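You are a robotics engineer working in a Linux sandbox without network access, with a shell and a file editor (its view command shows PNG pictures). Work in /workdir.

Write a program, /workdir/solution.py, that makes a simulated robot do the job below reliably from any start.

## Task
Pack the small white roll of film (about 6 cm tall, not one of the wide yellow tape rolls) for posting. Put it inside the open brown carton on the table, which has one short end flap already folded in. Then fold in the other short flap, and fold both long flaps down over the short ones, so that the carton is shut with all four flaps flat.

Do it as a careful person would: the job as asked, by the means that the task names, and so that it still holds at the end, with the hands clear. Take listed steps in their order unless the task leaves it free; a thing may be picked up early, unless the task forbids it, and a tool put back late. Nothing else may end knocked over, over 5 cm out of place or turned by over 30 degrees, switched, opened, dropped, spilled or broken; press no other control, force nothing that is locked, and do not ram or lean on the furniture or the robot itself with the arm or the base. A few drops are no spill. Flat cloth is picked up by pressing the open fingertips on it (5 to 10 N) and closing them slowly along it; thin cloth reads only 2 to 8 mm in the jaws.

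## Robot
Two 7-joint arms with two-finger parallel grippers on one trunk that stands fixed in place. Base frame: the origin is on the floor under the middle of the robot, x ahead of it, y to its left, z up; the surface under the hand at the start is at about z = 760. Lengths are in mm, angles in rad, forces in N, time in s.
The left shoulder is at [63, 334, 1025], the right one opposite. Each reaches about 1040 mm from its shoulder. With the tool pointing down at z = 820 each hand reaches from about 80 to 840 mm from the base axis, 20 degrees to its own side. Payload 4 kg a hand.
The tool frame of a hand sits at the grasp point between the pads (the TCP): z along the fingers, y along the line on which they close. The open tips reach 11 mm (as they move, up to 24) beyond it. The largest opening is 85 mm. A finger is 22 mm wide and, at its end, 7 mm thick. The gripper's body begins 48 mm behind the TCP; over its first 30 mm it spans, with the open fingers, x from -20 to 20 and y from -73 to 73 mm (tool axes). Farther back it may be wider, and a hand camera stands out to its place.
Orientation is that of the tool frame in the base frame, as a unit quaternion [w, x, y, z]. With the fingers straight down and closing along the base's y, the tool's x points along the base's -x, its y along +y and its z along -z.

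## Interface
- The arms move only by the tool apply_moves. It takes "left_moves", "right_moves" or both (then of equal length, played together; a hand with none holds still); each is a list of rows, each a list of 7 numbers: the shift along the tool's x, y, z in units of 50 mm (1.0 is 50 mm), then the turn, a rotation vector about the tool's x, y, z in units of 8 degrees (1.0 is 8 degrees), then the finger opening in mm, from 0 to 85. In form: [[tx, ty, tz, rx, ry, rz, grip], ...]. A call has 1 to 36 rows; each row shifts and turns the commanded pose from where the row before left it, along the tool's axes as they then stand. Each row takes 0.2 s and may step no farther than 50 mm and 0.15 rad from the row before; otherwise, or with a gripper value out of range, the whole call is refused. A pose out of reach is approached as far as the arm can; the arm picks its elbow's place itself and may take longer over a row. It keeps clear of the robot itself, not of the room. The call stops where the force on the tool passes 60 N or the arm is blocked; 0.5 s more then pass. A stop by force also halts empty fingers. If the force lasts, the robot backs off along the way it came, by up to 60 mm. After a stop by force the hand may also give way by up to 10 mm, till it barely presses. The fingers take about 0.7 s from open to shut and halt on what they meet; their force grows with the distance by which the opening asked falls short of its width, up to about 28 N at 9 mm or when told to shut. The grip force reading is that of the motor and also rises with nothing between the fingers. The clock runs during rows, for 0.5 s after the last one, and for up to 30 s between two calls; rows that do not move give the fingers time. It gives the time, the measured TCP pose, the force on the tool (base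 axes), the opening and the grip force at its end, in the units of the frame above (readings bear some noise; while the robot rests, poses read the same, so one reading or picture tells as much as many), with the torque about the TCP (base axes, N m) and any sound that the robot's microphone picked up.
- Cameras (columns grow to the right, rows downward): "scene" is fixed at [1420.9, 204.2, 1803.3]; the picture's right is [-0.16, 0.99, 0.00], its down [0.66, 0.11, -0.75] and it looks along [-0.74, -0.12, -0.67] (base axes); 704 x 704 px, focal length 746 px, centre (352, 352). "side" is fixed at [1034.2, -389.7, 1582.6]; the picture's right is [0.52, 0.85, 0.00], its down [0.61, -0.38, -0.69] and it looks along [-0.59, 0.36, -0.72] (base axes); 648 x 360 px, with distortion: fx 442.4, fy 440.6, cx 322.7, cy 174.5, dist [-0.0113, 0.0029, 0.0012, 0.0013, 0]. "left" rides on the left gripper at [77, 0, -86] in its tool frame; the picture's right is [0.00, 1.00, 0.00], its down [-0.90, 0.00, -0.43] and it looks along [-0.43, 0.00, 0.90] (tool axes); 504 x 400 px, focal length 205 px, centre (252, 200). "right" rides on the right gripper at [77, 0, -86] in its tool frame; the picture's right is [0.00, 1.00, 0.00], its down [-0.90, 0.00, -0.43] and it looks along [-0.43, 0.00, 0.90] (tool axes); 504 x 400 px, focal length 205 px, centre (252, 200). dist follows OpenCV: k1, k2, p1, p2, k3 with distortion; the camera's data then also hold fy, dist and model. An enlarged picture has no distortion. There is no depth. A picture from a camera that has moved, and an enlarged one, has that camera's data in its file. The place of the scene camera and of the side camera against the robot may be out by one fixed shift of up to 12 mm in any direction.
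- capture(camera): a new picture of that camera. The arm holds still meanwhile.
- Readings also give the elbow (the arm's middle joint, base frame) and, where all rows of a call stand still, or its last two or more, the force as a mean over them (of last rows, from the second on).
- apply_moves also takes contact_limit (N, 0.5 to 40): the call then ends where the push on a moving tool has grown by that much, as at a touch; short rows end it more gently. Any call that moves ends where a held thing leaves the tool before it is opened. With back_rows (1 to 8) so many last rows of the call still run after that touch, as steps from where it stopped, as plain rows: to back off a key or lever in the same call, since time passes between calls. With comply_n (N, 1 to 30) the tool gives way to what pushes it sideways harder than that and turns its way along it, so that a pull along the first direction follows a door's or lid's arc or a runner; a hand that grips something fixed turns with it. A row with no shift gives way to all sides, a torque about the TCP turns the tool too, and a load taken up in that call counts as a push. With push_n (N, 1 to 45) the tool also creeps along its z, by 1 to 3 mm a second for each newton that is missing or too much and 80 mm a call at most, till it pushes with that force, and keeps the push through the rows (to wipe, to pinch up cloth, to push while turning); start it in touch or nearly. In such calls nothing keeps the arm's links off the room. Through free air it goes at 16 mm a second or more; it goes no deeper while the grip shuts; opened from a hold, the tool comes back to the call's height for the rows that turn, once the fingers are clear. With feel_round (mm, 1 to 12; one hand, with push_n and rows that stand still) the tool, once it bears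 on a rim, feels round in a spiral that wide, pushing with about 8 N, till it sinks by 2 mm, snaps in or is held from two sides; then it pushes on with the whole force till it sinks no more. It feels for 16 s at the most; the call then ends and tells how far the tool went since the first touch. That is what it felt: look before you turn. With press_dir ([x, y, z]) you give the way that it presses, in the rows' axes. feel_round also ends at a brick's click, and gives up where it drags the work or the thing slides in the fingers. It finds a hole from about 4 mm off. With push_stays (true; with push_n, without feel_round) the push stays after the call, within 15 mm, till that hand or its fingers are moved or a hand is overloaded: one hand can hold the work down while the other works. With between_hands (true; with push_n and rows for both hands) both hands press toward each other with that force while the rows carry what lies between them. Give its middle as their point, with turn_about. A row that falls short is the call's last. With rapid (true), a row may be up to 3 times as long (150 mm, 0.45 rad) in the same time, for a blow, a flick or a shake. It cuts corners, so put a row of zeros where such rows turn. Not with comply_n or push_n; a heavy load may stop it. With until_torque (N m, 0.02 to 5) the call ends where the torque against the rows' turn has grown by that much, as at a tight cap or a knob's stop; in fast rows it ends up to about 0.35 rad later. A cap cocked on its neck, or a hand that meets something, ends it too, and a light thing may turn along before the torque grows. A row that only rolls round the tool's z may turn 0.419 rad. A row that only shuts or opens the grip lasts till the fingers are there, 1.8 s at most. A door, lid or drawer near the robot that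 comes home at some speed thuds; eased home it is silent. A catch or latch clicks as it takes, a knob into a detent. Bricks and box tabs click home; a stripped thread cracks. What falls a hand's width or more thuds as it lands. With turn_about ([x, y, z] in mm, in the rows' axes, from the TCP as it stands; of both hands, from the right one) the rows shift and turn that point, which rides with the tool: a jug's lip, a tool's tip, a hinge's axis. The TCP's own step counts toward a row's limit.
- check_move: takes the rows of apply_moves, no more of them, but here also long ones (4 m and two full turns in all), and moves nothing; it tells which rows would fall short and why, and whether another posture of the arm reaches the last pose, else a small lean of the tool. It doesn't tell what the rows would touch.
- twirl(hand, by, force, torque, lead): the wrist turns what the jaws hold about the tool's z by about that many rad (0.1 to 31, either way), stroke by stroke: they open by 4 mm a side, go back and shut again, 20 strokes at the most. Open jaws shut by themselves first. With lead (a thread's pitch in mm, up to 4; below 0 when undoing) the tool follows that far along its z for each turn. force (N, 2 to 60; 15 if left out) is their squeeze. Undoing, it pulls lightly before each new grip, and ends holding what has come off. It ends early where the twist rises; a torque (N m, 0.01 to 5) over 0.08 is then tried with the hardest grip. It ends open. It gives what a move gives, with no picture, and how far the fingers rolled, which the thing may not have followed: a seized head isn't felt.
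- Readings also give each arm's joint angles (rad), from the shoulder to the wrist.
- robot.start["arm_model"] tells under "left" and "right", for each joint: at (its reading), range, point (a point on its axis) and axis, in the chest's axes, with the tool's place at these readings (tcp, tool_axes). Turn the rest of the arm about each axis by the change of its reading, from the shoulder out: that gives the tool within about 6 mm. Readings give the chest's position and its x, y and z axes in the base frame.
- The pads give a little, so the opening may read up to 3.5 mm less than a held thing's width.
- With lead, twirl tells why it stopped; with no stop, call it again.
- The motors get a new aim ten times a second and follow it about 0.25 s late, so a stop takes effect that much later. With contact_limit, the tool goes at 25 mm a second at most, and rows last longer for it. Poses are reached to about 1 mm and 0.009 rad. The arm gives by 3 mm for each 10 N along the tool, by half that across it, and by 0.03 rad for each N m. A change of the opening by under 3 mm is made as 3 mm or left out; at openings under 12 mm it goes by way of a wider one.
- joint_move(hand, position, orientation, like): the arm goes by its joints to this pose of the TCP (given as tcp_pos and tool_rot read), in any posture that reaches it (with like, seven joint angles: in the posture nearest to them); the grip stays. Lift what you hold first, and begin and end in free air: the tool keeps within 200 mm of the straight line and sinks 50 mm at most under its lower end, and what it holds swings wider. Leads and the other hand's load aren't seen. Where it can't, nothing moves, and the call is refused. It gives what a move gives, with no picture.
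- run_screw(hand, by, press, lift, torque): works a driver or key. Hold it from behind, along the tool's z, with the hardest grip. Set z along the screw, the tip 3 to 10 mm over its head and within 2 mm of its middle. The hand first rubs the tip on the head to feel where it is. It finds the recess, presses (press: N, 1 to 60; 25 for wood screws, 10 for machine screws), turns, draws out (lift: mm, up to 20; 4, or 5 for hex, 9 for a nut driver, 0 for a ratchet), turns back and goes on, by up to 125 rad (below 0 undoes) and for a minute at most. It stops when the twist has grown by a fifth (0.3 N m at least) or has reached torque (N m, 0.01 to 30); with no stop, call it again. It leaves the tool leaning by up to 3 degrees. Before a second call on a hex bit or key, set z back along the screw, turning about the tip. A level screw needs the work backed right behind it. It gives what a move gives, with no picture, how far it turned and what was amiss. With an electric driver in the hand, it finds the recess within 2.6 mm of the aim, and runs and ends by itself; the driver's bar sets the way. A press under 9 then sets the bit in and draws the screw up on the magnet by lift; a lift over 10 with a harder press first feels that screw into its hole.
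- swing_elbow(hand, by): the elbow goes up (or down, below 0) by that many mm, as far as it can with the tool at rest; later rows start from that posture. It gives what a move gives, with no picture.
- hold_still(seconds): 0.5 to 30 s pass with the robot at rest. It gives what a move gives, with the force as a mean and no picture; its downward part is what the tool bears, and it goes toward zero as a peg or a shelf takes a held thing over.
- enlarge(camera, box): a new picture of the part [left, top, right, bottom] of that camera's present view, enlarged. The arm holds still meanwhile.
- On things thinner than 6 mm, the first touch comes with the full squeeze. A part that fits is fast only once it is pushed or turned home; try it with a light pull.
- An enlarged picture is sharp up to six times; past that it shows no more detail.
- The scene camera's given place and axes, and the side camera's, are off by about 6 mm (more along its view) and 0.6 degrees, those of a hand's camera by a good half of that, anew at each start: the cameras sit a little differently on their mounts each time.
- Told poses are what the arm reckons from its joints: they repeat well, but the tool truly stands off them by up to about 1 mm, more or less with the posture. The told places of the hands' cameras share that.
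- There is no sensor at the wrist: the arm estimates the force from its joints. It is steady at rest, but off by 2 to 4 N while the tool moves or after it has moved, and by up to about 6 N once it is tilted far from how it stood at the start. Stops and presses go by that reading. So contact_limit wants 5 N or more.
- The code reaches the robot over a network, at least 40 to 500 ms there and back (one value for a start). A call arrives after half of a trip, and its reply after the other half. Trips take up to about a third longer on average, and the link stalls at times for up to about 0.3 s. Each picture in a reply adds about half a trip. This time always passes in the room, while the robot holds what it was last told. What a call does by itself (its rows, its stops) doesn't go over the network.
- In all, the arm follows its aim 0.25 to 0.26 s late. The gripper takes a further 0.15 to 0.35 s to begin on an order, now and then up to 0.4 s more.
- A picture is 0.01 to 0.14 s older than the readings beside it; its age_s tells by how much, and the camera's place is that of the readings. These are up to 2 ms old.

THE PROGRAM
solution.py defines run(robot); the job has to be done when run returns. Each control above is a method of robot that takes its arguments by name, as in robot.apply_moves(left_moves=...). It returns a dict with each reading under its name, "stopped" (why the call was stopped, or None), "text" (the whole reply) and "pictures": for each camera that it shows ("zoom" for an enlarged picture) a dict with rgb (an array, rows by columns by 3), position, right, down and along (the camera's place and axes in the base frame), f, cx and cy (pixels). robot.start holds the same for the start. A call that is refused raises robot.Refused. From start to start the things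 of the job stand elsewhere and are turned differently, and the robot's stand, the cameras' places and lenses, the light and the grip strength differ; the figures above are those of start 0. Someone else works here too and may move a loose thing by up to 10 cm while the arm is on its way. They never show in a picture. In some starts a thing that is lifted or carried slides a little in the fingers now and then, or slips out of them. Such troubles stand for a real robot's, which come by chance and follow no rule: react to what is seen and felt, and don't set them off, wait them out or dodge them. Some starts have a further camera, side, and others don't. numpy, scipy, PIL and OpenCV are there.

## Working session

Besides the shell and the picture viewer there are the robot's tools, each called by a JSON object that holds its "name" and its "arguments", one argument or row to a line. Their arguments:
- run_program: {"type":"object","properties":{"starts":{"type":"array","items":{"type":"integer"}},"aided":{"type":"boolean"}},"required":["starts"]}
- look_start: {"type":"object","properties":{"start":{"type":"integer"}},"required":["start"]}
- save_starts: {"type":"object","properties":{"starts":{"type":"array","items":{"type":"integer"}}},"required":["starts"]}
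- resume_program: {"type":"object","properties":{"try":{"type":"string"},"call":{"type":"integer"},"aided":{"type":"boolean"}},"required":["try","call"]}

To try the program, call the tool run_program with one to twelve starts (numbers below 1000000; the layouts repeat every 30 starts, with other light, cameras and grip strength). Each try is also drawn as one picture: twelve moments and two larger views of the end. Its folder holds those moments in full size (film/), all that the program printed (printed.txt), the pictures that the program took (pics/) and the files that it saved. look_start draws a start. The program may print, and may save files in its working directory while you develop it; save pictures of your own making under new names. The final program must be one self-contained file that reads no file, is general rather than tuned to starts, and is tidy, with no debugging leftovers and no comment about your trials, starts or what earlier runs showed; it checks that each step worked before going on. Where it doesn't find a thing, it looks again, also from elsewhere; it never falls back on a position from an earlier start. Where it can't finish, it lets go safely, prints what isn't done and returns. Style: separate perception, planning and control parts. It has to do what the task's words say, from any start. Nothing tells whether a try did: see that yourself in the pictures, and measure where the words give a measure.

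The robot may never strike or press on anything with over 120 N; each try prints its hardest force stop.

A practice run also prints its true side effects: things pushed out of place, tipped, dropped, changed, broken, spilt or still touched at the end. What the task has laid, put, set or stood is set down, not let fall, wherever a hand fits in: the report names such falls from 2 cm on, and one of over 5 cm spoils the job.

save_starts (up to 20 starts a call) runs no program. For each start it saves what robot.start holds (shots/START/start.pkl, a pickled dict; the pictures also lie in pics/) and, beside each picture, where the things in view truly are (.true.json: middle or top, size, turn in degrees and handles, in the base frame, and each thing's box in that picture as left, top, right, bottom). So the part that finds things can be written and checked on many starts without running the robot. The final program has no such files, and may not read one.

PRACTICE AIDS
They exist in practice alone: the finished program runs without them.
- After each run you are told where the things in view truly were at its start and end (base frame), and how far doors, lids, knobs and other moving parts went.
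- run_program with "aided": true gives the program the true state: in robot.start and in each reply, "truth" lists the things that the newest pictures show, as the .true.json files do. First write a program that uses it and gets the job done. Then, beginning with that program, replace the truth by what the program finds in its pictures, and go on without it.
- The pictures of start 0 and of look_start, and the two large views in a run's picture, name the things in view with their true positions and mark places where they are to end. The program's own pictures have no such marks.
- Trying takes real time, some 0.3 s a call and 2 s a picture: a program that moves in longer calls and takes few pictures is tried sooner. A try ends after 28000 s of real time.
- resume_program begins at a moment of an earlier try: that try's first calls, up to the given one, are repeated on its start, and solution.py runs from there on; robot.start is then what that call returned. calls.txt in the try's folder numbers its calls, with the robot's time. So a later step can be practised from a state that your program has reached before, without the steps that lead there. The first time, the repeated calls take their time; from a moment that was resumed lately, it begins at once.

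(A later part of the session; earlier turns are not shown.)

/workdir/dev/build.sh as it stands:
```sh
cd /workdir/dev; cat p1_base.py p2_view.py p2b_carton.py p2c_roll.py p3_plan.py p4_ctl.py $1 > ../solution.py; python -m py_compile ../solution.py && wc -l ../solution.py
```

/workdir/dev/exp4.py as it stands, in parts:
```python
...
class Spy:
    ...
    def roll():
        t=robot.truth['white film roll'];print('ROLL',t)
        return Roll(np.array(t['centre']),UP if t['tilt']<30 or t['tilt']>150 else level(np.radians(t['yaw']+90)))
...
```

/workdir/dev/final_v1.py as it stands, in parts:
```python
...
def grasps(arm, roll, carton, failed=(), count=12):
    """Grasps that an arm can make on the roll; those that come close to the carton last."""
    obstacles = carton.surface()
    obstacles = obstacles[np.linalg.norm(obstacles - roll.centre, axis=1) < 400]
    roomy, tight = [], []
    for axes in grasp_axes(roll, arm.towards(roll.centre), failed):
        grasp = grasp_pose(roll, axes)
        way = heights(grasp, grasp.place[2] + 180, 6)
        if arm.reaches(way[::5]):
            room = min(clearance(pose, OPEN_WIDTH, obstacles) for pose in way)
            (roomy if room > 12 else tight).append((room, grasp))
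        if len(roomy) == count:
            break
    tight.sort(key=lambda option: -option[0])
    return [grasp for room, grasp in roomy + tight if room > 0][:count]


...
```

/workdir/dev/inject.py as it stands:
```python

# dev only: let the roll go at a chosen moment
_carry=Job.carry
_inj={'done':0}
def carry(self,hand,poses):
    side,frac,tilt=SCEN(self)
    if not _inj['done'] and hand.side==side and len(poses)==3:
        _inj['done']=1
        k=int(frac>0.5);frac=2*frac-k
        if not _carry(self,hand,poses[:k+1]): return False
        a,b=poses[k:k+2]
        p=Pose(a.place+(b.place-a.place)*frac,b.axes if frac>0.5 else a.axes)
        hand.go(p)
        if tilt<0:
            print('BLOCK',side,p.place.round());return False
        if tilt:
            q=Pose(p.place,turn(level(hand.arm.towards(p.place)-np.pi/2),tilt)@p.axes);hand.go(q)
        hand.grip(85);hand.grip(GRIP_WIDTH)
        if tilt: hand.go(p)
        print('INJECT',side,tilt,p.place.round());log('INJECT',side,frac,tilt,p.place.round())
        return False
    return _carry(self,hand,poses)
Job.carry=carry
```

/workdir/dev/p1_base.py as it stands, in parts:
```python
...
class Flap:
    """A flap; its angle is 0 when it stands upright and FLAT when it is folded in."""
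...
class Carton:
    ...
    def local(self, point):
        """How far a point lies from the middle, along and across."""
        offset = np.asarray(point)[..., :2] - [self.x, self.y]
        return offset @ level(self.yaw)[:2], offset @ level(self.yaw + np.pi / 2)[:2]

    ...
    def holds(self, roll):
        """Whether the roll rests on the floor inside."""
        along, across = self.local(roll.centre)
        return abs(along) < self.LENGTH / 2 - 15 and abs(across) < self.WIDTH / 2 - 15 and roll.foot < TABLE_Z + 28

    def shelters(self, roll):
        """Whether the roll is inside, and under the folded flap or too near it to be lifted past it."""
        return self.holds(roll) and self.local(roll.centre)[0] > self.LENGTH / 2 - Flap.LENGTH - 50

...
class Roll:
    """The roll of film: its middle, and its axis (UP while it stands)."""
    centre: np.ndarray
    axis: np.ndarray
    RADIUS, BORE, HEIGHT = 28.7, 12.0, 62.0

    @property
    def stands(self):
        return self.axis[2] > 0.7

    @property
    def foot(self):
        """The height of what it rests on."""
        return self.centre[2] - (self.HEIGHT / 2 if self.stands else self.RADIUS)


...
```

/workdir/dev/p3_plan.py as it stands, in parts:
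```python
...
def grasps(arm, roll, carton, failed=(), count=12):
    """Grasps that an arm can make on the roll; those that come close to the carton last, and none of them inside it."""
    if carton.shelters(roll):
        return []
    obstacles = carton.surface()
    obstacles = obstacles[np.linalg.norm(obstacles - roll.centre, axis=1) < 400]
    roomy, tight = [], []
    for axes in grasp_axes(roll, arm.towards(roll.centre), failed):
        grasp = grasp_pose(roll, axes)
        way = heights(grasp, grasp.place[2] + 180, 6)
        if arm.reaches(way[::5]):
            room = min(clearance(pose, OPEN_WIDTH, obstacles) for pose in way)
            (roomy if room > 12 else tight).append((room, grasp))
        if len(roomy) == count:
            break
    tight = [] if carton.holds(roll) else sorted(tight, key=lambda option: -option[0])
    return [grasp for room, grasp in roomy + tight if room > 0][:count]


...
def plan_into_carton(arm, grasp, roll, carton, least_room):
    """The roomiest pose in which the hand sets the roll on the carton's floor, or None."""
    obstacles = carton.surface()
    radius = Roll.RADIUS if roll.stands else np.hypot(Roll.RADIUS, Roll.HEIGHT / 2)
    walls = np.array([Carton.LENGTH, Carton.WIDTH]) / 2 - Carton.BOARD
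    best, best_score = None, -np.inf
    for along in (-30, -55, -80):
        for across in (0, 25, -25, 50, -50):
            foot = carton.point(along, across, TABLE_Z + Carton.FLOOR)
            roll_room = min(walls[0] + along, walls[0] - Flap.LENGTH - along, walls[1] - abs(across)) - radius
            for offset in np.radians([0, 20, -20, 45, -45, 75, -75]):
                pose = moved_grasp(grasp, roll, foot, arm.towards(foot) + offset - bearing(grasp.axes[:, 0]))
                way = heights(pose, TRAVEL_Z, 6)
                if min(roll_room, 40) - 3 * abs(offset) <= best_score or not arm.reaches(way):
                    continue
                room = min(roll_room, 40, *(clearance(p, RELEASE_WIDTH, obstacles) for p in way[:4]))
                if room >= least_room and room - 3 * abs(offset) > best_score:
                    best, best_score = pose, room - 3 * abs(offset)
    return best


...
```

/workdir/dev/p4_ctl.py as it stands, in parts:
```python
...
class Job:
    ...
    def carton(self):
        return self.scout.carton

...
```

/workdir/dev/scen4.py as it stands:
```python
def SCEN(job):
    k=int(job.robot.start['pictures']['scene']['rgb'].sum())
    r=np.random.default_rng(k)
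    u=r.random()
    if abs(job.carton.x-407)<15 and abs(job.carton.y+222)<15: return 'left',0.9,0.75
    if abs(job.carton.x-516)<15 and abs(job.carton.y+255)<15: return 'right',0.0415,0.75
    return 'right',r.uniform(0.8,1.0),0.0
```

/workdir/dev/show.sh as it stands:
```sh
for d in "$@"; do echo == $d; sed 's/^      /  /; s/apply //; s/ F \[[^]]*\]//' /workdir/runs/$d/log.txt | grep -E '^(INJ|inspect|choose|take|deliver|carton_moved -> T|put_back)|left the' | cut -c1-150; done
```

{"name": "run_program", "arguments": {
  "starts": [0,3,8,20,28,14],
  "aided": true
}}

```text
start 0: the program ran to its end; ended at 223 s after 95 calls; force stops 0; side effects: film roll was dropped, not set down; picture: runs/028_start0/film.png
truly, at the start (base frame, mm): white film roll middle [678.0, 415.0, 792.0], turned -90.0 degrees; mailer carton middle [407.0, -222.0, 796.0], turned 118.0 degrees; mailer carton left flap middle [483.0, -362.0, 893.0], turned to 7.0 degrees (shut -90.0, open 60.0); mailer carton front flap middle [520.0, -161.0, 897.0], turned to 6.0 degrees (shut -90.0, open 60.0); mailer carton back flap middle [296.0, -282.0, 898.0], turned to 4.0 degrees (shut -90.0, open 60.0); mailer carton right flap middle [364.0, -142.0, 832.0], turned to -90.0 degrees (shut -90.0, open 60.0); shipping label middle [505.0, 115.0, 761.0], its own corners [[464.0, 52.0, 761.0], [540.0, 48.0, 761.0], [546.0, 178.0, 761.0], [470.0, 182.0, 761.0]], 100% lying open; dispatch pad middle [370.0, 130.0, 764.0], turned -94.0 degrees
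truly, at the end (base frame, mm): white film roll middle [456.0, -194.0, 795.0], turned -134.0 degrees; mailer carton middle [407.0, -222.0, 796.0], turned 119.0 degrees; mailer carton left flap middle [451.0, -302.0, 832.0], turned to -90.0 degrees (shut -90.0, open 60.0); mailer carton front flap middle [461.0, -193.0, 837.0], turned to -90.0 degrees (shut -90.0, open 60.0); mailer carton back flap middle [353.0, -251.0, 837.0], turned to -90.0 degrees (shut -90.0, open 60.0); yellow parcel tape middle [336.0, 434.0, 784.0], turned -90.0 degrees; white ballpoint pen middle [382.0, 491.0, 766.0], turned -93.0 degrees; black divider board middle [472.0, 397.0, 835.0], turned -111.0 degrees
truly, parts that move: mailer carton left flap turns from -90 (shut) to 60 (open) degrees: 7 at the start, -90 to 7 on the way, -90 at the end; mailer carton front flap turns from -90 (shut) to 60 (open) degrees: 6 at the start, -90 to 6.1 on the way, -90 at the end; mailer carton back flap turns from -90 (shut) to 60 (open) degrees: 4 at the start, -90 to 4 on the way, -90 at the end; mailer carton right flap turns from -90 (shut) to 60 (open) degrees: -90 at the start, -90 to -90 on the way, -90 at the end; stapler arm turns from 0 (shut) to 9 (open) degrees: -0 at the start, -0 to -0 on the way, -0 at the end
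INJECT left 0.75 [ 474. -205. 1050.]
The roll slipped out of the fingers; looking for it again.
The roll is packed and the carton is shut.

start 3: the program ran to its end; ended at 343 s after 150 calls; force stops 0; side effects: none; picture: runs/028_start3/film.png
truly, at the start (base frame, mm): white film roll middle [778.0, 415.0, 792.0], turned -90.0 degrees; mailer carton middle [575.0, -383.0, 796.0], turned 132.0 degrees; mailer carton left flap middle [682.0, -501.0, 893.0], turned to 7.0 degrees (shut -90.0, open 60.0); mailer carton front flap middle [670.0, -297.0, 897.0], turned to 6.0 degrees (shut -90.0, open 60.0); mailer carton back flap middle [482.0, -468.0, 898.0], turned to 4.0 degrees (shut -90.0, open 60.0); black divider board middle [572.0, 397.0, 835.0], turned -112.0 degrees; yellow parcel tape middle [436.0, 434.0, 784.0], turned -90.0 degrees; mat grip pack middle [570.0, 434.0, 776.0], turned -93.0 degrees; white ballpoint pen middle [483.0, 491.0, 766.0], turned -93.0 degrees; black grip box middle [597.0, 367.0, 797.0], turned -93.0 degrees; mat grip pack middle [561.0, 346.0, 776.0], turned -93.0 degrees; mat grip pack middle [569.0, 345.0, 768.0], turned -93.0 degrees; white ballpoint pen middle [633.0, 472.0, 766.0], turned -91.0 degrees; amber parcel tape middle [418.0, 329.0, 782.0], turned -90.0 degrees; mat grip pack middle [563.0, 301.0, 776.0], turned -93.0 degrees; mailer carton right flap middle [514.0, -316.0, 832.0], turned to -90.0 degrees (shut -90.0, open 60.0)
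truly, at the end (base frame, mm): white film roll middle [599.0, -408.0, 797.0], turned 177.0 degrees; mailer carton middle [575.0, -383.0, 796.0], turned 132.0 degrees; mailer carton left flap middle [636.0, -450.0, 832.0], turned to -90.0 degrees (shut -90.0, open 60.0); mailer carton front flap middle [621.0, -342.0, 837.0], turned to -90.0 degrees (shut -90.0, open 60.0); mailer carton back flap middle [530.0, -425.0, 837.0], turned to -90.0 degrees (shut -90.0, open 60.0)
truly, parts that move: mailer carton left flap turns from -90 (shut) to 60 (open) degrees: 7 at the start, -90 to 7 on the way, -90 at the end; mailer carton front flap turns from -90 (shut) to 60 (open) degrees: 6 at the start, -90 to 6.1 on the way, -90 at the end; mailer carton back flap turns from -90 (shut) to 60 (open) degrees: 4 at the start, -90 to 4 on the way, -90 at the end; mailer carton right flap turns from -90 (shut) to 60 (open) degrees: -90 at the start, -90 to -90 on the way, -90 at the end; stapler arm turns from 0 (shut) to 9 (open) degrees: -0 at the start, -0 to -0 on the way, -0 at the end; parcel scale tare button slides from 0 (shut) to 2 (open) mm: -0 at the start, -0 to -0 on the way, -0 at the end
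The roll slipped out of the fingers; looking for it again.
The roll is packed and the carton is shut.

start 8: the program ran to its end; ended at 334 s after 125 calls; force stops 0; side effects: film roll was dropped, not set down; picture: runs/028_start8/film.png
truly, at the start (base frame, mm): white film roll middle [828.0, 315.0, 792.0], turned -90.0 degrees; mailer carton middle [595.0, -491.0, 796.0], turned -20.0 degrees; mailer carton left flap middle [445.0, -436.0, 893.0], turned to 7.0 degrees (shut -90.0, open 60.0); mailer carton front flap middle [550.0, -611.0, 897.0], turned to 6.0 degrees (shut -90.0, open 60.0); mailer carton back flap middle [639.0, -373.0, 898.0], turned to 4.0 degrees (shut -90.0, open 60.0); dispatch pad middle [520.0, 30.0, 764.0], turned -94.0 degrees; mailer carton right flap middle [680.0, -523.0, 832.0], turned to -90.0 degrees (shut -90.0, open 60.0); shipping label middle [655.0, 15.0, 761.0], its own corners [[614.0, -48.0, 761.0], [690.0, -52.0, 761.0], [696.0, 78.0, 761.0], [620.0, 82.0, 761.0]], 100% lying open
truly, at the end (base frame, mm): white film roll middle [581.0, -394.0, 797.0], turned -164.0 degrees; mailer carton middle [595.0, -491.0, 796.0], turned -20.0 degrees; mailer carton left flap middle [510.0, -459.0, 832.0], turned to -90.0 degrees (shut -90.0, open 60.0); mailer carton front flap middle [574.0, -549.0, 837.0], turned to -90.0 degrees (shut -90.0, open 60.0); mailer carton back flap middle [617.0, -434.0, 837.0], turned to -90.0 degrees (shut -90.0, open 60.0)
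truly, parts that move: mailer carton left flap turns from -90 (shut) to 60 (open) degrees: 7 at the start, -90 to 7 on the way, -90 at the end; mailer carton front flap turns from -90 (shut) to 60 (open) degrees: 6 at the start, -90 to 6.1 on the way, -90 at the end; mailer carton back flap turns from -90 (shut) to 60 (open) degrees: 4 at the start, -90 to 4 on the way, -90 at the end; mailer carton right flap turns from -90 (shut) to 60 (open) degrees: -90 at the start, -90 to -90 on the way, -90 at the end; stapler arm turns from 0 (shut) to 9 (open) degrees: -0 at the start, -0 to -0 on the way, -0 at the end
INJECT right 0.0 [ 561. -424. 1050.]
The roll slipped out of the fingers; looking for it again.
The roll is packed and the carton is shut.

start 20: the program ran to its end; ended at 376 s after 150 calls; force stops 0; side effects: none; picture: runs/028_start20/film.png
truly, at the start (base frame, mm): white film roll middle [778.0, 215.0, 792.0], turned -90.0 degrees; mailer carton middle [490.0, -364.0, 796.0], turned 114.0 degrees; mailer carton left flap middle [554.0, -510.0, 893.0], turned to 7.0 degrees (shut -90.0, open 60.0); mailer carton front flap middle [608.0, -312.0, 897.0], turned to 6.0 degrees (shut -90.0, open 60.0); mailer carton back flap middle [374.0, -415.0, 898.0], turned to 4.0 degrees (shut -90.0, open 60.0); mailer carton right flap middle [453.0, -281.0, 832.0], turned to -90.0 degrees (shut -90.0, open 60.0); dispatch pad middle [470.0, -70.0, 764.0], turned -94.0 degrees; black divider board middle [572.0, 197.0, 835.0], turned -111.0 degrees; amber parcel tape middle [418.0, 129.0, 782.0], turned -90.0 degrees; mat grip pack middle [563.0, 101.0, 776.0], turned -93.0 degrees; mat grip pack middle [561.0, 146.0, 776.0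], turned -93.0 degrees; shipping label middle [605.0, -85.0, 761.0], its own corners [[564.0, -148.0, 761.0], [640.0, -152.0, 761.0], [646.0, -22.0, 761.0], [570.0, -18.0, 761.0]], 100% lying open; mat grip pack middle [569.0, 145.0, 768.0], turned -93.0 degrees; black grip box middle [597.0, 167.0, 797.0], turned -93.0 degrees; mat grip pack middle [571.0, 190.0, 776.0], turned -93.0 degrees; yellow parcel tape middle [436.0, 234.0, 784.0], turned -90.0 degrees
truly, at the end (base frame, mm): white film roll middle [481.0, -430.0, 797.0], turned -157.0 degrees; mailer carton middle [490.0, -364.0, 796.0], turned 114.0 degrees; mailer carton left flap middle [527.0, -447.0, 832.0], turned to -90.0 degrees (shut -90.0, open 60.0); mailer carton front flap middle [547.0, -339.0, 837.0], turned to -90.0 degrees (shut -90.0, open 60.0); mailer carton back flap middle [434.0, -389.0, 837.0], turned to -90.0 degrees (shut -90.0, open 60.0)
truly, parts that move: mailer carton left flap turns from -90 (shut) to 60 (open) degrees: 7 at the start, -90 to 7 on the way, -90 at the end; mailer carton front flap turns from -90 (shut) to 60 (open) degrees: 6 at the start, -90 to 6.1 on the way, -90 at the end; mailer carton back flap turns from -90 (shut) to 60 (open) degrees: 4 at the start, -90 to 4 on the way, -90 at the end; mailer carton right flap turns from -90 (shut) to 60 (open) degrees: -90 at the start, -90 to -90 on the way, -90 at the end
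The roll slipped out of the fingers; looking for it again.
The roll is packed and the carton is shut.

start 28: the program ran to its end; ended at 375 s after 168 calls; force stops 0; side effects: film roll was dropped, not set down; picture: runs/028_start28/film.png
truly, at the start (base frame, mm): white film roll middle [778.0, 315.0, 792.0], turned -90.0 degrees; mailer carton middle [635.0, -366.0, 796.0], turned -128.0 degrees; mailer carton left flap middle [733.0, -240.0, 893.0], turned to 7.0 degrees (shut -90.0, open 60.0); mailer carton front flap middle [534.0, -287.0, 897.0], turned to 6.0 degrees (shut -90.0, open 60.0); mailer carton back flap middle [734.0, -444.0, 898.0], turned to 4.0 degrees (shut -90.0, open 60.0); mailer carton right flap middle [579.0, -438.0, 832.0], turned to -90.0 degrees (shut -90.0, open 60.0); black divider board middle [572.0, 297.0, 835.0], turned -111.0 degrees; white ballpoint pen middle [482.0, 391.0, 766.0], turned -93.0 degrees; yellow parcel tape middle [436.0, 334.0, 784.0], turned -90.0 degrees; mat grip pack middle [569.0, 335.0, 776.0], turned -93.0 degrees; white ballpoint pen middle [632.0, 373.0, 766.0], turned -91.0 degrees; mat grip pack middle [571.0, 290.0, 776.0], turned -93.0 degrees; black grip box middle [597.0, 267.0, 797.0], turned -93.0 degrees; mat grip pack middle [561.0, 246.0, 776.0], turned -93.0 degrees; mat grip pack middle [569.0, 245.0, 768.0], turned -93.0 degrees; grey doormat middle [668.0, 707.0, 775.0], its own corners [[284.0, 1001.0, 730.0], [280.0, 483.0, 731.0], [1063.0, 426.0, 778.0], [1079.0, 911.0, 778.0]], 100% lying open
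truly, at the end (base frame, mm): white film roll middle [654.0, -335.0, 797.0], turned -69.0 degrees; mailer carton middle [635.0, -366.0, 796.0], turned -128.0 degrees; mailer carton left flap middle [691.0, -294.0, 832.0], turned to -90.0 degrees (shut -90.0, open 60.0); mailer carton front flap middle [587.0, -328.0, 837.0], turned to -90.0 degrees (shut -90.0, open 60.0); mailer carton back flap middle [684.0, -404.0, 837.0], turned to -90.0 degrees (shut -90.0, open 60.0)
truly, parts that move: mailer carton left flap turns from -90 (shut) to 60 (open) degrees: 7 at the start, -90 to 7 on the way, -90 at the end; mailer carton front flap turns from -90 (shut) to 60 (open) degrees: 6 at the start, -90 to 6.1 on the way, -90 at the end; mailer carton back flap turns from -90 (shut) to 60 (open) degrees: 4 at the start, -90 to 4.1 on the way, -90 at the end; mailer carton right flap turns from -90 (shut) to 60 (open) degrees: -90 at the start, -90 to -90 on the way, -90 at the end; stapler arm turns from 0 (shut) to 9 (open) degrees: -0 at the start, -0 to -0 on the way, -0 at the end; parcel scale tare button slides from 0 (shut) to 2 (open) mm: -0 at the start, -0 to -0 on the way, -0 at the end
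INJECT right 0.0 [ 650. -316. 1050.]
The roll slipped out of the fingers; looking for it again.
The roll is packed and the carton is shut.

start 14: the program ran to its end; ended at 292 s after 125 calls; force stops 0; side effects: film roll was dropped, not set down; picture: runs/028_start14/film.png
truly, at the start (base frame, mm): white film roll middle [828.0, 265.0, 792.0], turned -90.0 degrees; mailer carton middle [559.0, -505.0, 796.0], turned 26.0 degrees; mailer carton left flap middle [416.0, -575.0, 893.0], turned to 7.0 degrees (shut -90.0, open 60.0); mailer carton front flap middle [616.0, -620.0, 897.0], turned to 6.0 degrees (shut -90.0, open 60.0); mailer carton back flap middle [503.0, -392.0, 898.0], turned to 4.0 degrees (shut -90.0, open 60.0); mailer carton right flap middle [641.0, -465.0, 832.0], turned to -90.0 degrees (shut -90.0, open 60.0); dispatch pad middle [520.0, -20.0, 764.0], turned -94.0 degrees; amber parcel tape middle [468.0, 179.0, 782.0], turned -90.0 degrees
truly, at the end (base frame, mm): white film roll middle [524.0, -467.0, 797.0], turned -119.0 degrees; mailer carton middle [559.0, -505.0, 796.0], turned 26.0 degrees; mailer carton left flap middle [477.0, -545.0, 832.0], turned to -90.0 degrees (shut -90.0, open 60.0); mailer carton front flap middle [586.0, -560.0, 837.0], turned to -90.0 degrees (shut -90.0, open 60.0); mailer carton back flap middle [532.0, -450.0, 837.0], turned to -90.0 degrees (shut -90.0, open 60.0)
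truly, parts that move: mailer carton left flap turns from -90 (shut) to 60 (open) degrees: 7 at the start, -90 to 7 on the way, -90 at the end; mailer carton front flap turns from -90 (shut) to 60 (open) degrees: 6 at the start, -90 to 6.1 on the way, -90 at the end; mailer carton back flap turns from -90 (shut) to 60 (open) degrees: 4 at the start, -90 to 4 on the way, -90 at the end; mailer carton right flap turns from -90 (shut) to 60 (open) degrees: -90 at the start, -90 to -90 on the way, -90 at the end; stapler arm turns from 0 (shut) to 9 (open) degrees: -0 at the start, -0 to -0 on the way, -0 at the end
INJECT right 0.0 [ 533. -504. 1050.]
The roll slipped out of the fingers; looking for it again.
The roll is packed and the carton is shut.
```

```bash
cd /workdir/dev; sh show.sh 028_start0 028_start3 028_start8 028_start20 028_start28 028_start14; grep -h '^fold\|^locate\|^measure' /workdir/runs/028_start14/log.txt | cut -c1-130
```

```text
== 028_start0
inspect -> [0.75, Roll[678.4 414.3 796.4]S] (3.3s)
choose_grasp -> [left, Pose[678. 414. 807.]lean16, None] (0.2s)
take -> Roll[677.7 414.3 792. ]S (0.6s)
INJECT left 0.8 0.75 [ 474. -205. 1050.]
deliver -> False (0.1s)
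inspect -> [0.63, Roll[ 456.9 -191.9  795.3]L136] (2.2s)
choose_grasp -> None (0.0s)
== 028_start3
inspect -> [0.78, Roll[773.2 413.4 789.3]S] (3.5s)
choose_grasp -> [left, Pose[773. 413. 807.]lean16, [600. -35. 760.]] (0.5s)
take -> Roll[773.  412.7 792. ]S (0.6s)
deliver -> True (0.0s)
inspect -> [0.73, Roll[607.1 -40.2 793.5]S] (5.8s)
choose_grasp -> [right, Pose[607. -40. 807.]lean0, None] (0.3s)
take -> Roll[606.8 -39.9 792. ]S (0.6s)
  57 141.4 right [606.4, -40.1, 883.6] w 40.0 0.0 ([605.0, -40.0, 791.0], 0) stopped in row 4 (right hand): the held thing left the tool; the comma 
deliver -> False (0.2s)
inspect -> [0.72, Roll[608.2 -40.2 794.8]S] (5.3s)
choose_grasp -> [right, Pose[608. -40. 807.]lean0, None] (0.3s)
take -> Roll[609.1 -39.5 792. ]S (0.5s)
deliver -> True (0.4s)
inspect -> [0.80, Roll[ 601.1 -409.7  801.4]S] (1.5s)
== 028_start8
inspect -> [0.76, Roll[828.  317.6 794.2]S] (3.0s)
choose_grasp -> [left, Pose[828. 318. 807.]lean24, [595. -85. 760.]] (0.3s)
take -> Roll[828.2 317.2 792. ]S (0.5s)
deliver -> True (0.0s)
inspect -> [0.71, Roll[598.2 -83.7 787.9]S] (5.3s)
choose_grasp -> [right, Pose[598. -84. 807.]lean0, None] (0.0s)
take -> Roll[596.  -85.4 792. ]S (0.5s)
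INJECT right 0.62453593334802 0.0 [ 561. -424. 1050.]
deliver -> False (0.0s)
inspect -> [0.71, Roll[ 582.9 -392.2  795.1]S] (1.8s)
choose_grasp -> None (0.6s)
== 028_start20
inspect -> [0.82, Roll[778.1 213.7 800.7]S] (2.6s)
choose_grasp -> [left, Pose[778. 214. 807.]lean16, [480. -80. 760.]] (0.8s)
take -> Roll[777.9 213.7 792. ]S (0.5s)
deliver -> True (0.0s)
inspect -> [0.60, Roll[482.8 -82.  809.1]S] (5.3s)
choose_grasp -> [right, Pose[483. -82. 824.]lean0, None] (0.3s)
take -> Roll[483.5 -80.4 792. ]S (0.5s)
  57 155.1 right [483.3, -80.5, 978.0] w 40.0 0.1 ([496.0, -96.0, 799.0], 0) stopped in row 9 (right hand): the held thing left the tool; the comma 
deliver -> False (0.3s)
inspect -> [0.58, Roll[498.6 -98.3 808.7]S] (4.2s)
choose_grasp -> [right, Pose[499. -98. 824.]lean0, None] (0.3s)
take -> Roll[499.9 -96.6 792. ]S (0.5s)
deliver -> True (0.4s)
inspect -> [0.80, Roll[ 480.4 -433.4  806. ]S] (0.9s)
== 028_start28
inspect -> [0.83, Roll[777.  315.2 788.8]S] (2.7s)
choose_grasp -> [left, Pose[777. 315. 807.]lean16, [500. -90. 760.]] (0.8s)
take -> Roll[776.8 315.  792. ]S (0.5s)
deliver -> True (0.0s)
inspect -> [0.68, Roll[499.  -91.2 786.8]S] (5.2s)
choose_grasp -> [right, Pose[499. -91. 807.]lean8, None] (0.4s)
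take -> Roll[497.7 -92.8 792. ]S (0.6s)
INJECT right 0.7299499379199266 0.0 [ 650. -316. 1050.]
deliver -> False (0.2s)
inspect -> [0.68, Roll[ 666.4 -320.   793. ]S] (1.8s)
choose_grasp -> [right, Pose[ 666. -320.  812.]lean8, None] (0.5s)
take -> Roll[ 664.9 -320.3  797. ]S (0.5s)
deliver -> True (0.3s)
inspect -> [0.75, Roll[ 652.  -336.2  793.2]S] (1.8s)
== 028_start14
inspect -> [0.71, Roll[832.9 266.2 795. ]S] (3.4s)
choose_grasp -> [left, Pose[833. 266. 807.]lean24, [ 645. -150.  760.]] (0.5s)
take -> Roll[832.  266.3 792. ]S (0.6s)
deliver -> True (0.0s)
inspect -> [0.70, Roll[ 642.2 -148.4  789.3]S] (6.0s)
choose_grasp -> [right, Pose[ 642. -148.  807.]lean0, None] (0.2s)
take -> Roll[ 640.4 -149.5  792. ]S (0.5s)
INJECT right 0.7871416868401553 0.0 [ 533. -504. 1050.]
deliver -> False (0.1s)
inspect -> [0.64, Roll[ 523.4 -467.4  795. ]S] (1.2s)
choose_grasp -> None (0.0s)
measure_carton -> Carton(554,-507,26,[-90.   5.   4.   6.]) (2.1s)
locate_carton -> None (2.6s)
measure_carton -> Carton(554,-508,26,[-90.   5.   4.   6.]) (1.5s)
locate_carton -> None (1.6s)
measure_carton -> Carton(553,-508,26,[-90.   5.   4.   5.]) (1.6s)
locate_carton -> None (1.7s)
fold -> None (0.2s)
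measure_carton -> Carton(554,-508,26,[-90. -90.   4.   5.]) (1.6s)
locate_carton -> None (1.7s)
fold -> None (0.1s)
measure_carton -> Carton(554,-509,26,[-90. -90. -90.   5.]) (1.7s)
locate_carton -> None (1.8s)
fold -> None (0.2s)
measure_carton -> Carton(555,-508,25,[-90. -90. -90. -90.]) (1.7s)
locate_carton -> None (1.8s)
```

```bash
cd /workdir/dev
python - <<'E'
def sub(f,a,b):
    s=open(f).read(); assert s.count(a)==1,(f,a,s.count(a)); open(f,'w').write(s.replace(a,b))
sub('p1_base.py','''self.local(roll.centre)[0] > self.LENGTH / 2 - Flap.LENGTH - 50''','''self.local(roll.centre)[0] + roll.extent > self.LENGTH / 2 - Flap.LENGTH - 10''')
sub('p1_base.py','''    @property
    def foot(self):''','''    @property
    def extent(self):
        """How far it reaches from its middle, seen from above."""
        return self.RADIUS if self.stands else float(np.hypot(self.RADIUS, self.HEIGHT / 2))

    @property
    def foot(self):''')
sub('p3_plan.py','''those that come close to the carton last, and none of them inside it."""''','''those that come close to the carton last."""''')
sub('p3_plan.py','''    tight = [] if carton.holds(roll) else sorted(tight, key=lambda option: -option[0])
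''','''    tight.sort(key=lambda option: -option[0])
''')
sub('p3_plan.py','''    radius = Roll.RADIUS if roll.stands else np.hypot(Roll.RADIUS, Roll.HEIGHT / 2)
''','')
sub('p3_plan.py','''walls[1] - abs(across)) - radius''','''walls[1] - abs(across)) - roll.extent''')
E
sh build.sh "spy.py inject.py scen4.py"; awk 'length>120' p*.py
```

```text
1443 ../solution.py
```

{"name": "run_program", "arguments": {
  "starts": [8,14,28,5,22],
  "aided": true
}}

```text
start 8: the program ran to its end; ended at 389 s after 150 calls; force stops 0; side effects: none; picture: runs/029_start8/film.png
truly, at the start (base frame, mm): white film roll middle [828.0, 315.0, 792.0], turned -90.0 degrees; mailer carton middle [595.0, -491.0, 796.0], turned -20.0 degrees; mailer carton left flap middle [445.0, -436.0, 893.0], turned to 7.0 degrees (shut -90.0, open 60.0); mailer carton front flap middle [550.0, -611.0, 897.0], turned to 6.0 degrees (shut -90.0, open 60.0); mailer carton back flap middle [639.0, -373.0, 898.0], turned to 4.0 degrees (shut -90.0, open 60.0); dispatch pad middle [520.0, 30.0, 764.0], turned -94.0 degrees; mailer carton right flap middle [680.0, -523.0, 832.0], turned to -90.0 degrees (shut -90.0, open 60.0); shipping label middle [655.0, 15.0, 761.0], its own corners [[614.0, -48.0, 761.0], [690.0, -52.0, 761.0], [696.0, 78.0, 761.0], [620.0, 82.0, 761.0]], 100% lying open
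truly, at the end (base frame, mm): white film roll middle [540.0, -473.0, 797.0], turned -170.0 degrees; mailer carton middle [595.0, -491.0, 796.0], turned -20.0 degrees; mailer carton left flap middle [510.0, -459.0, 832.0], turned to -90.0 degrees (shut -90.0, open 60.0); mailer carton front flap middle [574.0, -549.0, 837.0], turned to -90.0 degrees (shut -90.0, open 60.0); mailer carton back flap middle [617.0, -433.0, 837.0], turned to -90.0 degrees (shut -90.0, open 60.0)
truly, parts that move: mailer carton left flap turns from -90 (shut) to 60 (open) degrees: 7 at the start, -90 to 7 on the way, -90 at the end; mailer carton front flap turns from -90 (shut) to 60 (open) degrees: 6 at the start, -90 to 6.1 on the way, -90 at the end; mailer carton back flap turns from -90 (shut) to 60 (open) degrees: 4 at the start, -90 to 4 on the way, -90 at the end; mailer carton right flap turns from -90 (shut) to 60 (open) degrees: -90 at the start, -90 to -90 on the way, -90 at the end; stapler arm turns from 0 (shut) to 9 (open) degrees: -0 at the start, -0 to -0 on the way, -0 at the end
The roll slipped out of the fingers; looking for it again.
The roll is packed and the carton is shut.

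start 14: the program ran to its end; ended at 381 s after 167 calls; force stops 0; side effects: film roll was dropped, not set down; picture: runs/029_start14/film.png
truly, at the start (base frame, mm): white film roll middle [828.0, 265.0, 792.0], turned -90.0 degrees; mailer carton middle [559.0, -505.0, 796.0], turned 26.0 degrees; mailer carton left flap middle [416.0, -575.0, 893.0], turned to 7.0 degrees (shut -90.0, open 60.0); mailer carton front flap middle [616.0, -620.0, 897.0], turned to 6.0 degrees (shut -90.0, open 60.0); mailer carton back flap middle [503.0, -392.0, 898.0], turned to 4.0 degrees (shut -90.0, open 60.0); mailer carton right flap middle [641.0, -465.0, 832.0], turned to -90.0 degrees (shut -90.0, open 60.0); dispatch pad middle [520.0, -20.0, 764.0], turned -94.0 degrees; amber parcel tape middle [468.0, 179.0, 782.0], turned -90.0 degrees
truly, at the end (base frame, mm): white film roll middle [507.0, -536.0, 797.0], turned -118.0 degrees; mailer carton middle [559.0, -505.0, 796.0], turned 26.0 degrees; mailer carton left flap middle [478.0, -545.0, 832.0], turned to -90.0 degrees (shut -90.0, open 60.0); mailer carton front flap middle [586.0, -560.0, 837.0], turned to -90.0 degrees (shut -90.0, open 60.0); mailer carton back flap middle [532.0, -450.0, 837.0], turned to -90.0 degrees (shut -90.0, open 60.0)
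truly, parts that move: mailer carton left flap turns from -90 (shut) to 60 (open) degrees: 7 at the start, -90 to 7 on the way, -90 at the end; mailer carton front flap turns from -90 (shut) to 60 (open) degrees: 6 at the start, -90 to 6.1 on the way, -90 at the end; mailer carton back flap turns from -90 (shut) to 60 (open) degrees: 4 at the start, -90 to 4.1 on the way, -90 at the end; mailer carton right flap turns from -90 (shut) to 60 (open) degrees: -90 at the start, -90 to -90 on the way, -90 at the end; stapler arm turns from 0 (shut) to 9 (open) degrees: -0 at the start, -0 to -0 on the way, -0 at the end
INJECT right 0.0 [ 535. -508. 1050.]
The roll slipped out of the fingers; looking for it again.
The roll is packed and the carton is shut.

start 28: the program ran to its end; ended at 388 s after 168 calls; force stops 0; side effects: film roll was dropped, not set down; picture: runs/029_start28/film.png
truly, at the start (base frame, mm): white film roll middle [778.0, 315.0, 792.0], turned -90.0 degrees; mailer carton middle [635.0, -366.0, 796.0], turned -128.0 degrees; mailer carton left flap middle [733.0, -240.0, 893.0], turned to 7.0 degrees (shut -90.0, open 60.0); mailer carton front flap middle [534.0, -287.0, 897.0], turned to 6.0 degrees (shut -90.0, open 60.0); mailer carton back flap middle [734.0, -444.0, 898.0], turned to 4.0 degrees (shut -90.0, open 60.0); mailer carton right flap middle [579.0, -438.0, 832.0], turned to -90.0 degrees (shut -90.0, open 60.0); black divider board middle [572.0, 297.0, 835.0], turned -111.0 degrees; white ballpoint pen middle [482.0, 391.0, 766.0], turned -93.0 degrees; yellow parcel tape middle [436.0, 334.0, 784.0], turned -90.0 degrees; mat grip pack middle [569.0, 335.0, 776.0], turned -93.0 degrees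; white ballpoint pen middle [632.0, 373.0, 766.0], turned -91.0 degrees; mat grip pack middle [571.0, 290.0, 776.0], turned -93.0 degrees; black grip box middle [597.0, 267.0, 797.0], turned -93.0 degrees; mat grip pack middle [561.0, 246.0, 776.0], turned -93.0 degrees; mat grip pack middle [569.0, 245.0, 768.0], turned -93.0 degrees; grey doormat middle [668.0, 707.0, 775.0], its own corners [[284.0, 1001.0, 730.0], [280.0, 483.0, 731.0], [1063.0, 426.0, 778.0], [1079.0, 911.0, 778.0]], 100% lying open
truly, at the end (base frame, mm): white film roll middle [635.0, -327.0, 797.0], turned -23.0 degrees; mailer carton middle [635.0, -366.0, 796.0], turned -128.0 degrees; mailer carton left flap middle [691.0, -294.0, 832.0], turned to -90.0 degrees (shut -90.0, open 60.0); mailer carton front flap middle [587.0, -328.0, 837.0], turned to -90.0 degrees (shut -90.0, open 60.0); mailer carton back flap middle [684.0, -404.0, 837.0], turned to -90.0 degrees (shut -90.0, open 60.0)
truly, parts that move: mailer carton left flap turns from -90 (shut) to 60 (open) degrees: 7 at the start, -90 to 7 on the way, -90 at the end; mailer carton front flap turns from -90 (shut) to 60 (open) degrees: 6 at the start, -90 to 6.1 on the way, -90 at the end; mailer carton back flap turns from -90 (shut) to 60 (open) degrees: 4 at the start, -90 to 4.1 on the way, -90 at the end; mailer carton right flap turns from -90 (shut) to 60 (open) degrees: -90 at the start, -90 to -90 on the way, -90 at the end; stapler arm turns from 0 (shut) to 9 (open) degrees: -0 at the start, -0 to -0 on the way, -0 at the end; parcel scale tare button slides from 0 (shut) to 2 (open) mm: -0 at the start, -0 to -0 on the way, -0 at the end
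INJECT right 0.0 [ 633. -309. 1050.]
The roll slipped out of the fingers; looking for it again.
The roll is packed and the carton is shut.

start 5: the program ran to its end; ended at 408 s after 168 calls; force stops 0; side effects: film roll was dropped, not set down; picture: runs/029_start5/film.png
truly, at the start (base frame, mm): white film roll middle [828.0, 265.0, 792.0], turned -90.0 degrees; mailer carton middle [586.0, -319.0, 796.0], turned 72.0 degrees; mailer carton left flap middle [536.0, -471.0, 893.0], turned to 7.0 degrees (shut -90.0, open 60.0); mailer carton front flap middle [708.0, -359.0, 897.0], turned to 6.0 degrees (shut -90.0, open 60.0); mailer carton back flap middle [466.0, -280.0, 898.0], turned to 4.0 degrees (shut -90.0, open 60.0); white ballpoint pen middle [533.0, 341.0, 766.0], turned -93.0 degrees; yellow parcel tape middle [486.0, 284.0, 784.0], turned -90.0 degrees; black divider board middle [622.0, 247.0, 835.0], turned -112.0 degrees; mat grip pack middle [620.0, 284.0, 776.0], turned -93.0 degrees; white ballpoint pen middle [683.0, 322.0, 766.0], turned -91.0 degrees; mat grip pack middle [621.0, 240.0, 776.0], turned -93.0 degrees; grey doormat middle [719.0, 656.0, 775.0], its own corners [[334.0, 951.0, 730.0], [330.0, 433.0, 731.0], [1113.0, 376.0, 778.0], [1129.0, 861.0, 778.0]], 100% lying open; black grip box middle [647.0, 217.0, 797.0], turned -93.0 degrees; grey doormat middle [727.0, 652.0, 770.0], its own corners [[341.0, 948.0, 729.0], [335.0, 430.0, 729.0], [1119.0, 375.0, 773.0], [1136.0, 860.0, 773.0]], 100% lying open; amber parcel tape middle [468.0, 179.0, 782.0], turned -90.0 degrees; mat grip pack middle [611.0, 196.0, 776.0], turned -93.0 degrees
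truly, at the end (base frame, mm): white film roll middle [571.0, -376.0, 797.0], turned -40.0 degrees; mailer carton middle [586.0, -319.0, 796.0], turned 72.0 degrees; mailer carton left flap middle [558.0, -406.0, 832.0], turned to -90.0 degrees (shut -90.0, open 60.0); mailer carton front flap middle [645.0, -338.0, 837.0], turned to -90.0 degrees (shut -90.0, open 60.0); mailer carton back flap middle [528.0, -300.0, 837.0], turned to -90.0 degrees (shut -90.0, open 60.0)
truly, parts that move: mailer carton left flap turns from -90 (shut) to 60 (open) degrees: 7 at the start, -90 to 7 on the way, -90 at the end; mailer carton front flap turns from -90 (shut) to 60 (open) degrees: 6 at the start, -90 to 6.1 on the way, -90 at the end; mailer carton back flap turns from -90 (shut) to 60 (open) degrees: 4 at the start, -90 to 4.1 on the way, -90 at the end; mailer carton right flap turns from -90 (shut) to 60 (open) degrees: -90 at the start, -90 to -90 on the way, -90 at the end; stapler arm turns from 0 (shut) to 9 (open) degrees: -0 at the start, -0 to -0 on the way, -0 at the end; parcel scale tare button slides from 0 (shut) to 2 (open) mm: -0 at the start, -0 to -0 on the way, -0 at the end
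INJECT right 0.0 [ 571. -332. 1050.]
The roll slipped out of the fingers; looking for it again.
The roll is packed and the carton is shut.

start 22: the program ran to its end; ended at 380 s after 168 calls; force stops 0; side effects: film roll was dropped, not set down; picture: runs/029_start22/film.png
truly, at the start (base frame, mm): white film roll middle [805.0, 257.0, 792.0], turned -93.0 degrees; mailer carton middle [498.0, -329.0, 796.0], turned -70.0 degrees; mailer carton left flap middle [443.0, -179.0, 893.0], turned to 7.0 degrees (shut -90.0, open 60.0); mailer carton front flap middle [377.0, -373.0, 897.0], turned to 6.0 degrees (shut -90.0, open 60.0); mailer carton back flap middle [616.0, -286.0, 898.0], turned to 4.0 degrees (shut -90.0, open 60.0); black divider board middle [572.0, 247.0, 835.0], turned -112.0 degrees; white ballpoint pen middle [483.0, 341.0, 766.0], turned -93.0 degrees; yellow parcel tape middle [436.0, 284.0, 784.0], turned -90.0 degrees; mat grip pack middle [570.0, 284.0, 776.0], turned -93.0 degrees; white ballpoint pen middle [633.0, 322.0, 766.0], turned -91.0 degrees; mailer carton right flap middle [529.0, -415.0, 832.0], turned to -90.0 degrees (shut -90.0, open 60.0); mat grip pack middle [571.0, 240.0, 776.0], turned -93.0 degrees; grey doormat middle [669.0, 656.0, 775.0], its own corners [[284.0, 951.0, 730.0], [280.0, 433.0, 731.0], [1063.0, 376.0, 778.0], [1079.0, 861.0, 778.0]], 100% lying open; grey doormat middle [677.0, 652.0, 770.0], its own corners [[291.0, 948.0, 729.0], [285.0, 430.0, 729.0], [1069.0, 375.0, 773.0], [1086.0, 860.0, 773.0]], 100% lying open; black grip box middle [597.0, 217.0, 797.0], turned -93.0 degrees; mat grip pack middle [561.0, 196.0, 776.0], turned -93.0 degrees
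truly, at the end (base frame, mm): white film roll middle [478.0, -271.0, 797.0], turned 112.0 degrees; mailer carton middle [500.0, -326.0, 796.0], turned -70.0 degrees; mailer carton left flap middle [469.0, -240.0, 832.0], turned to -90.0 degrees (shut -90.0, open 60.0); mailer carton front flap middle [442.0, -347.0, 837.0], turned to -90.0 degrees (shut -90.0, open 60.0); mailer carton back flap middle [558.0, -305.0, 837.0], turned to -90.0 degrees (shut -90.0, open 60.0)
truly, parts that move: mailer carton left flap turns from -90 (shut) to 60 (open) degrees: 7 at the start, -90 to 7 on the way, -90 at the end; mailer carton front flap turns from -90 (shut) to 60 (open) degrees: 6 at the start, -90 to 7.3 on the way, -90 at the end; mailer carton back flap turns from -90 (shut) to 60 (open) degrees: 4 at the start, -90 to 4 on the way, -90 at the end; mailer carton right flap turns from -90 (shut) to 60 (open) degrees: -90 at the start, -90 to -90 on the way, -90 at the end
INJECT right 0.0 [ 475. -246. 1040.]
The roll slipped out of the fingers; looking for it again.
The roll is packed and the carton is shut.
```

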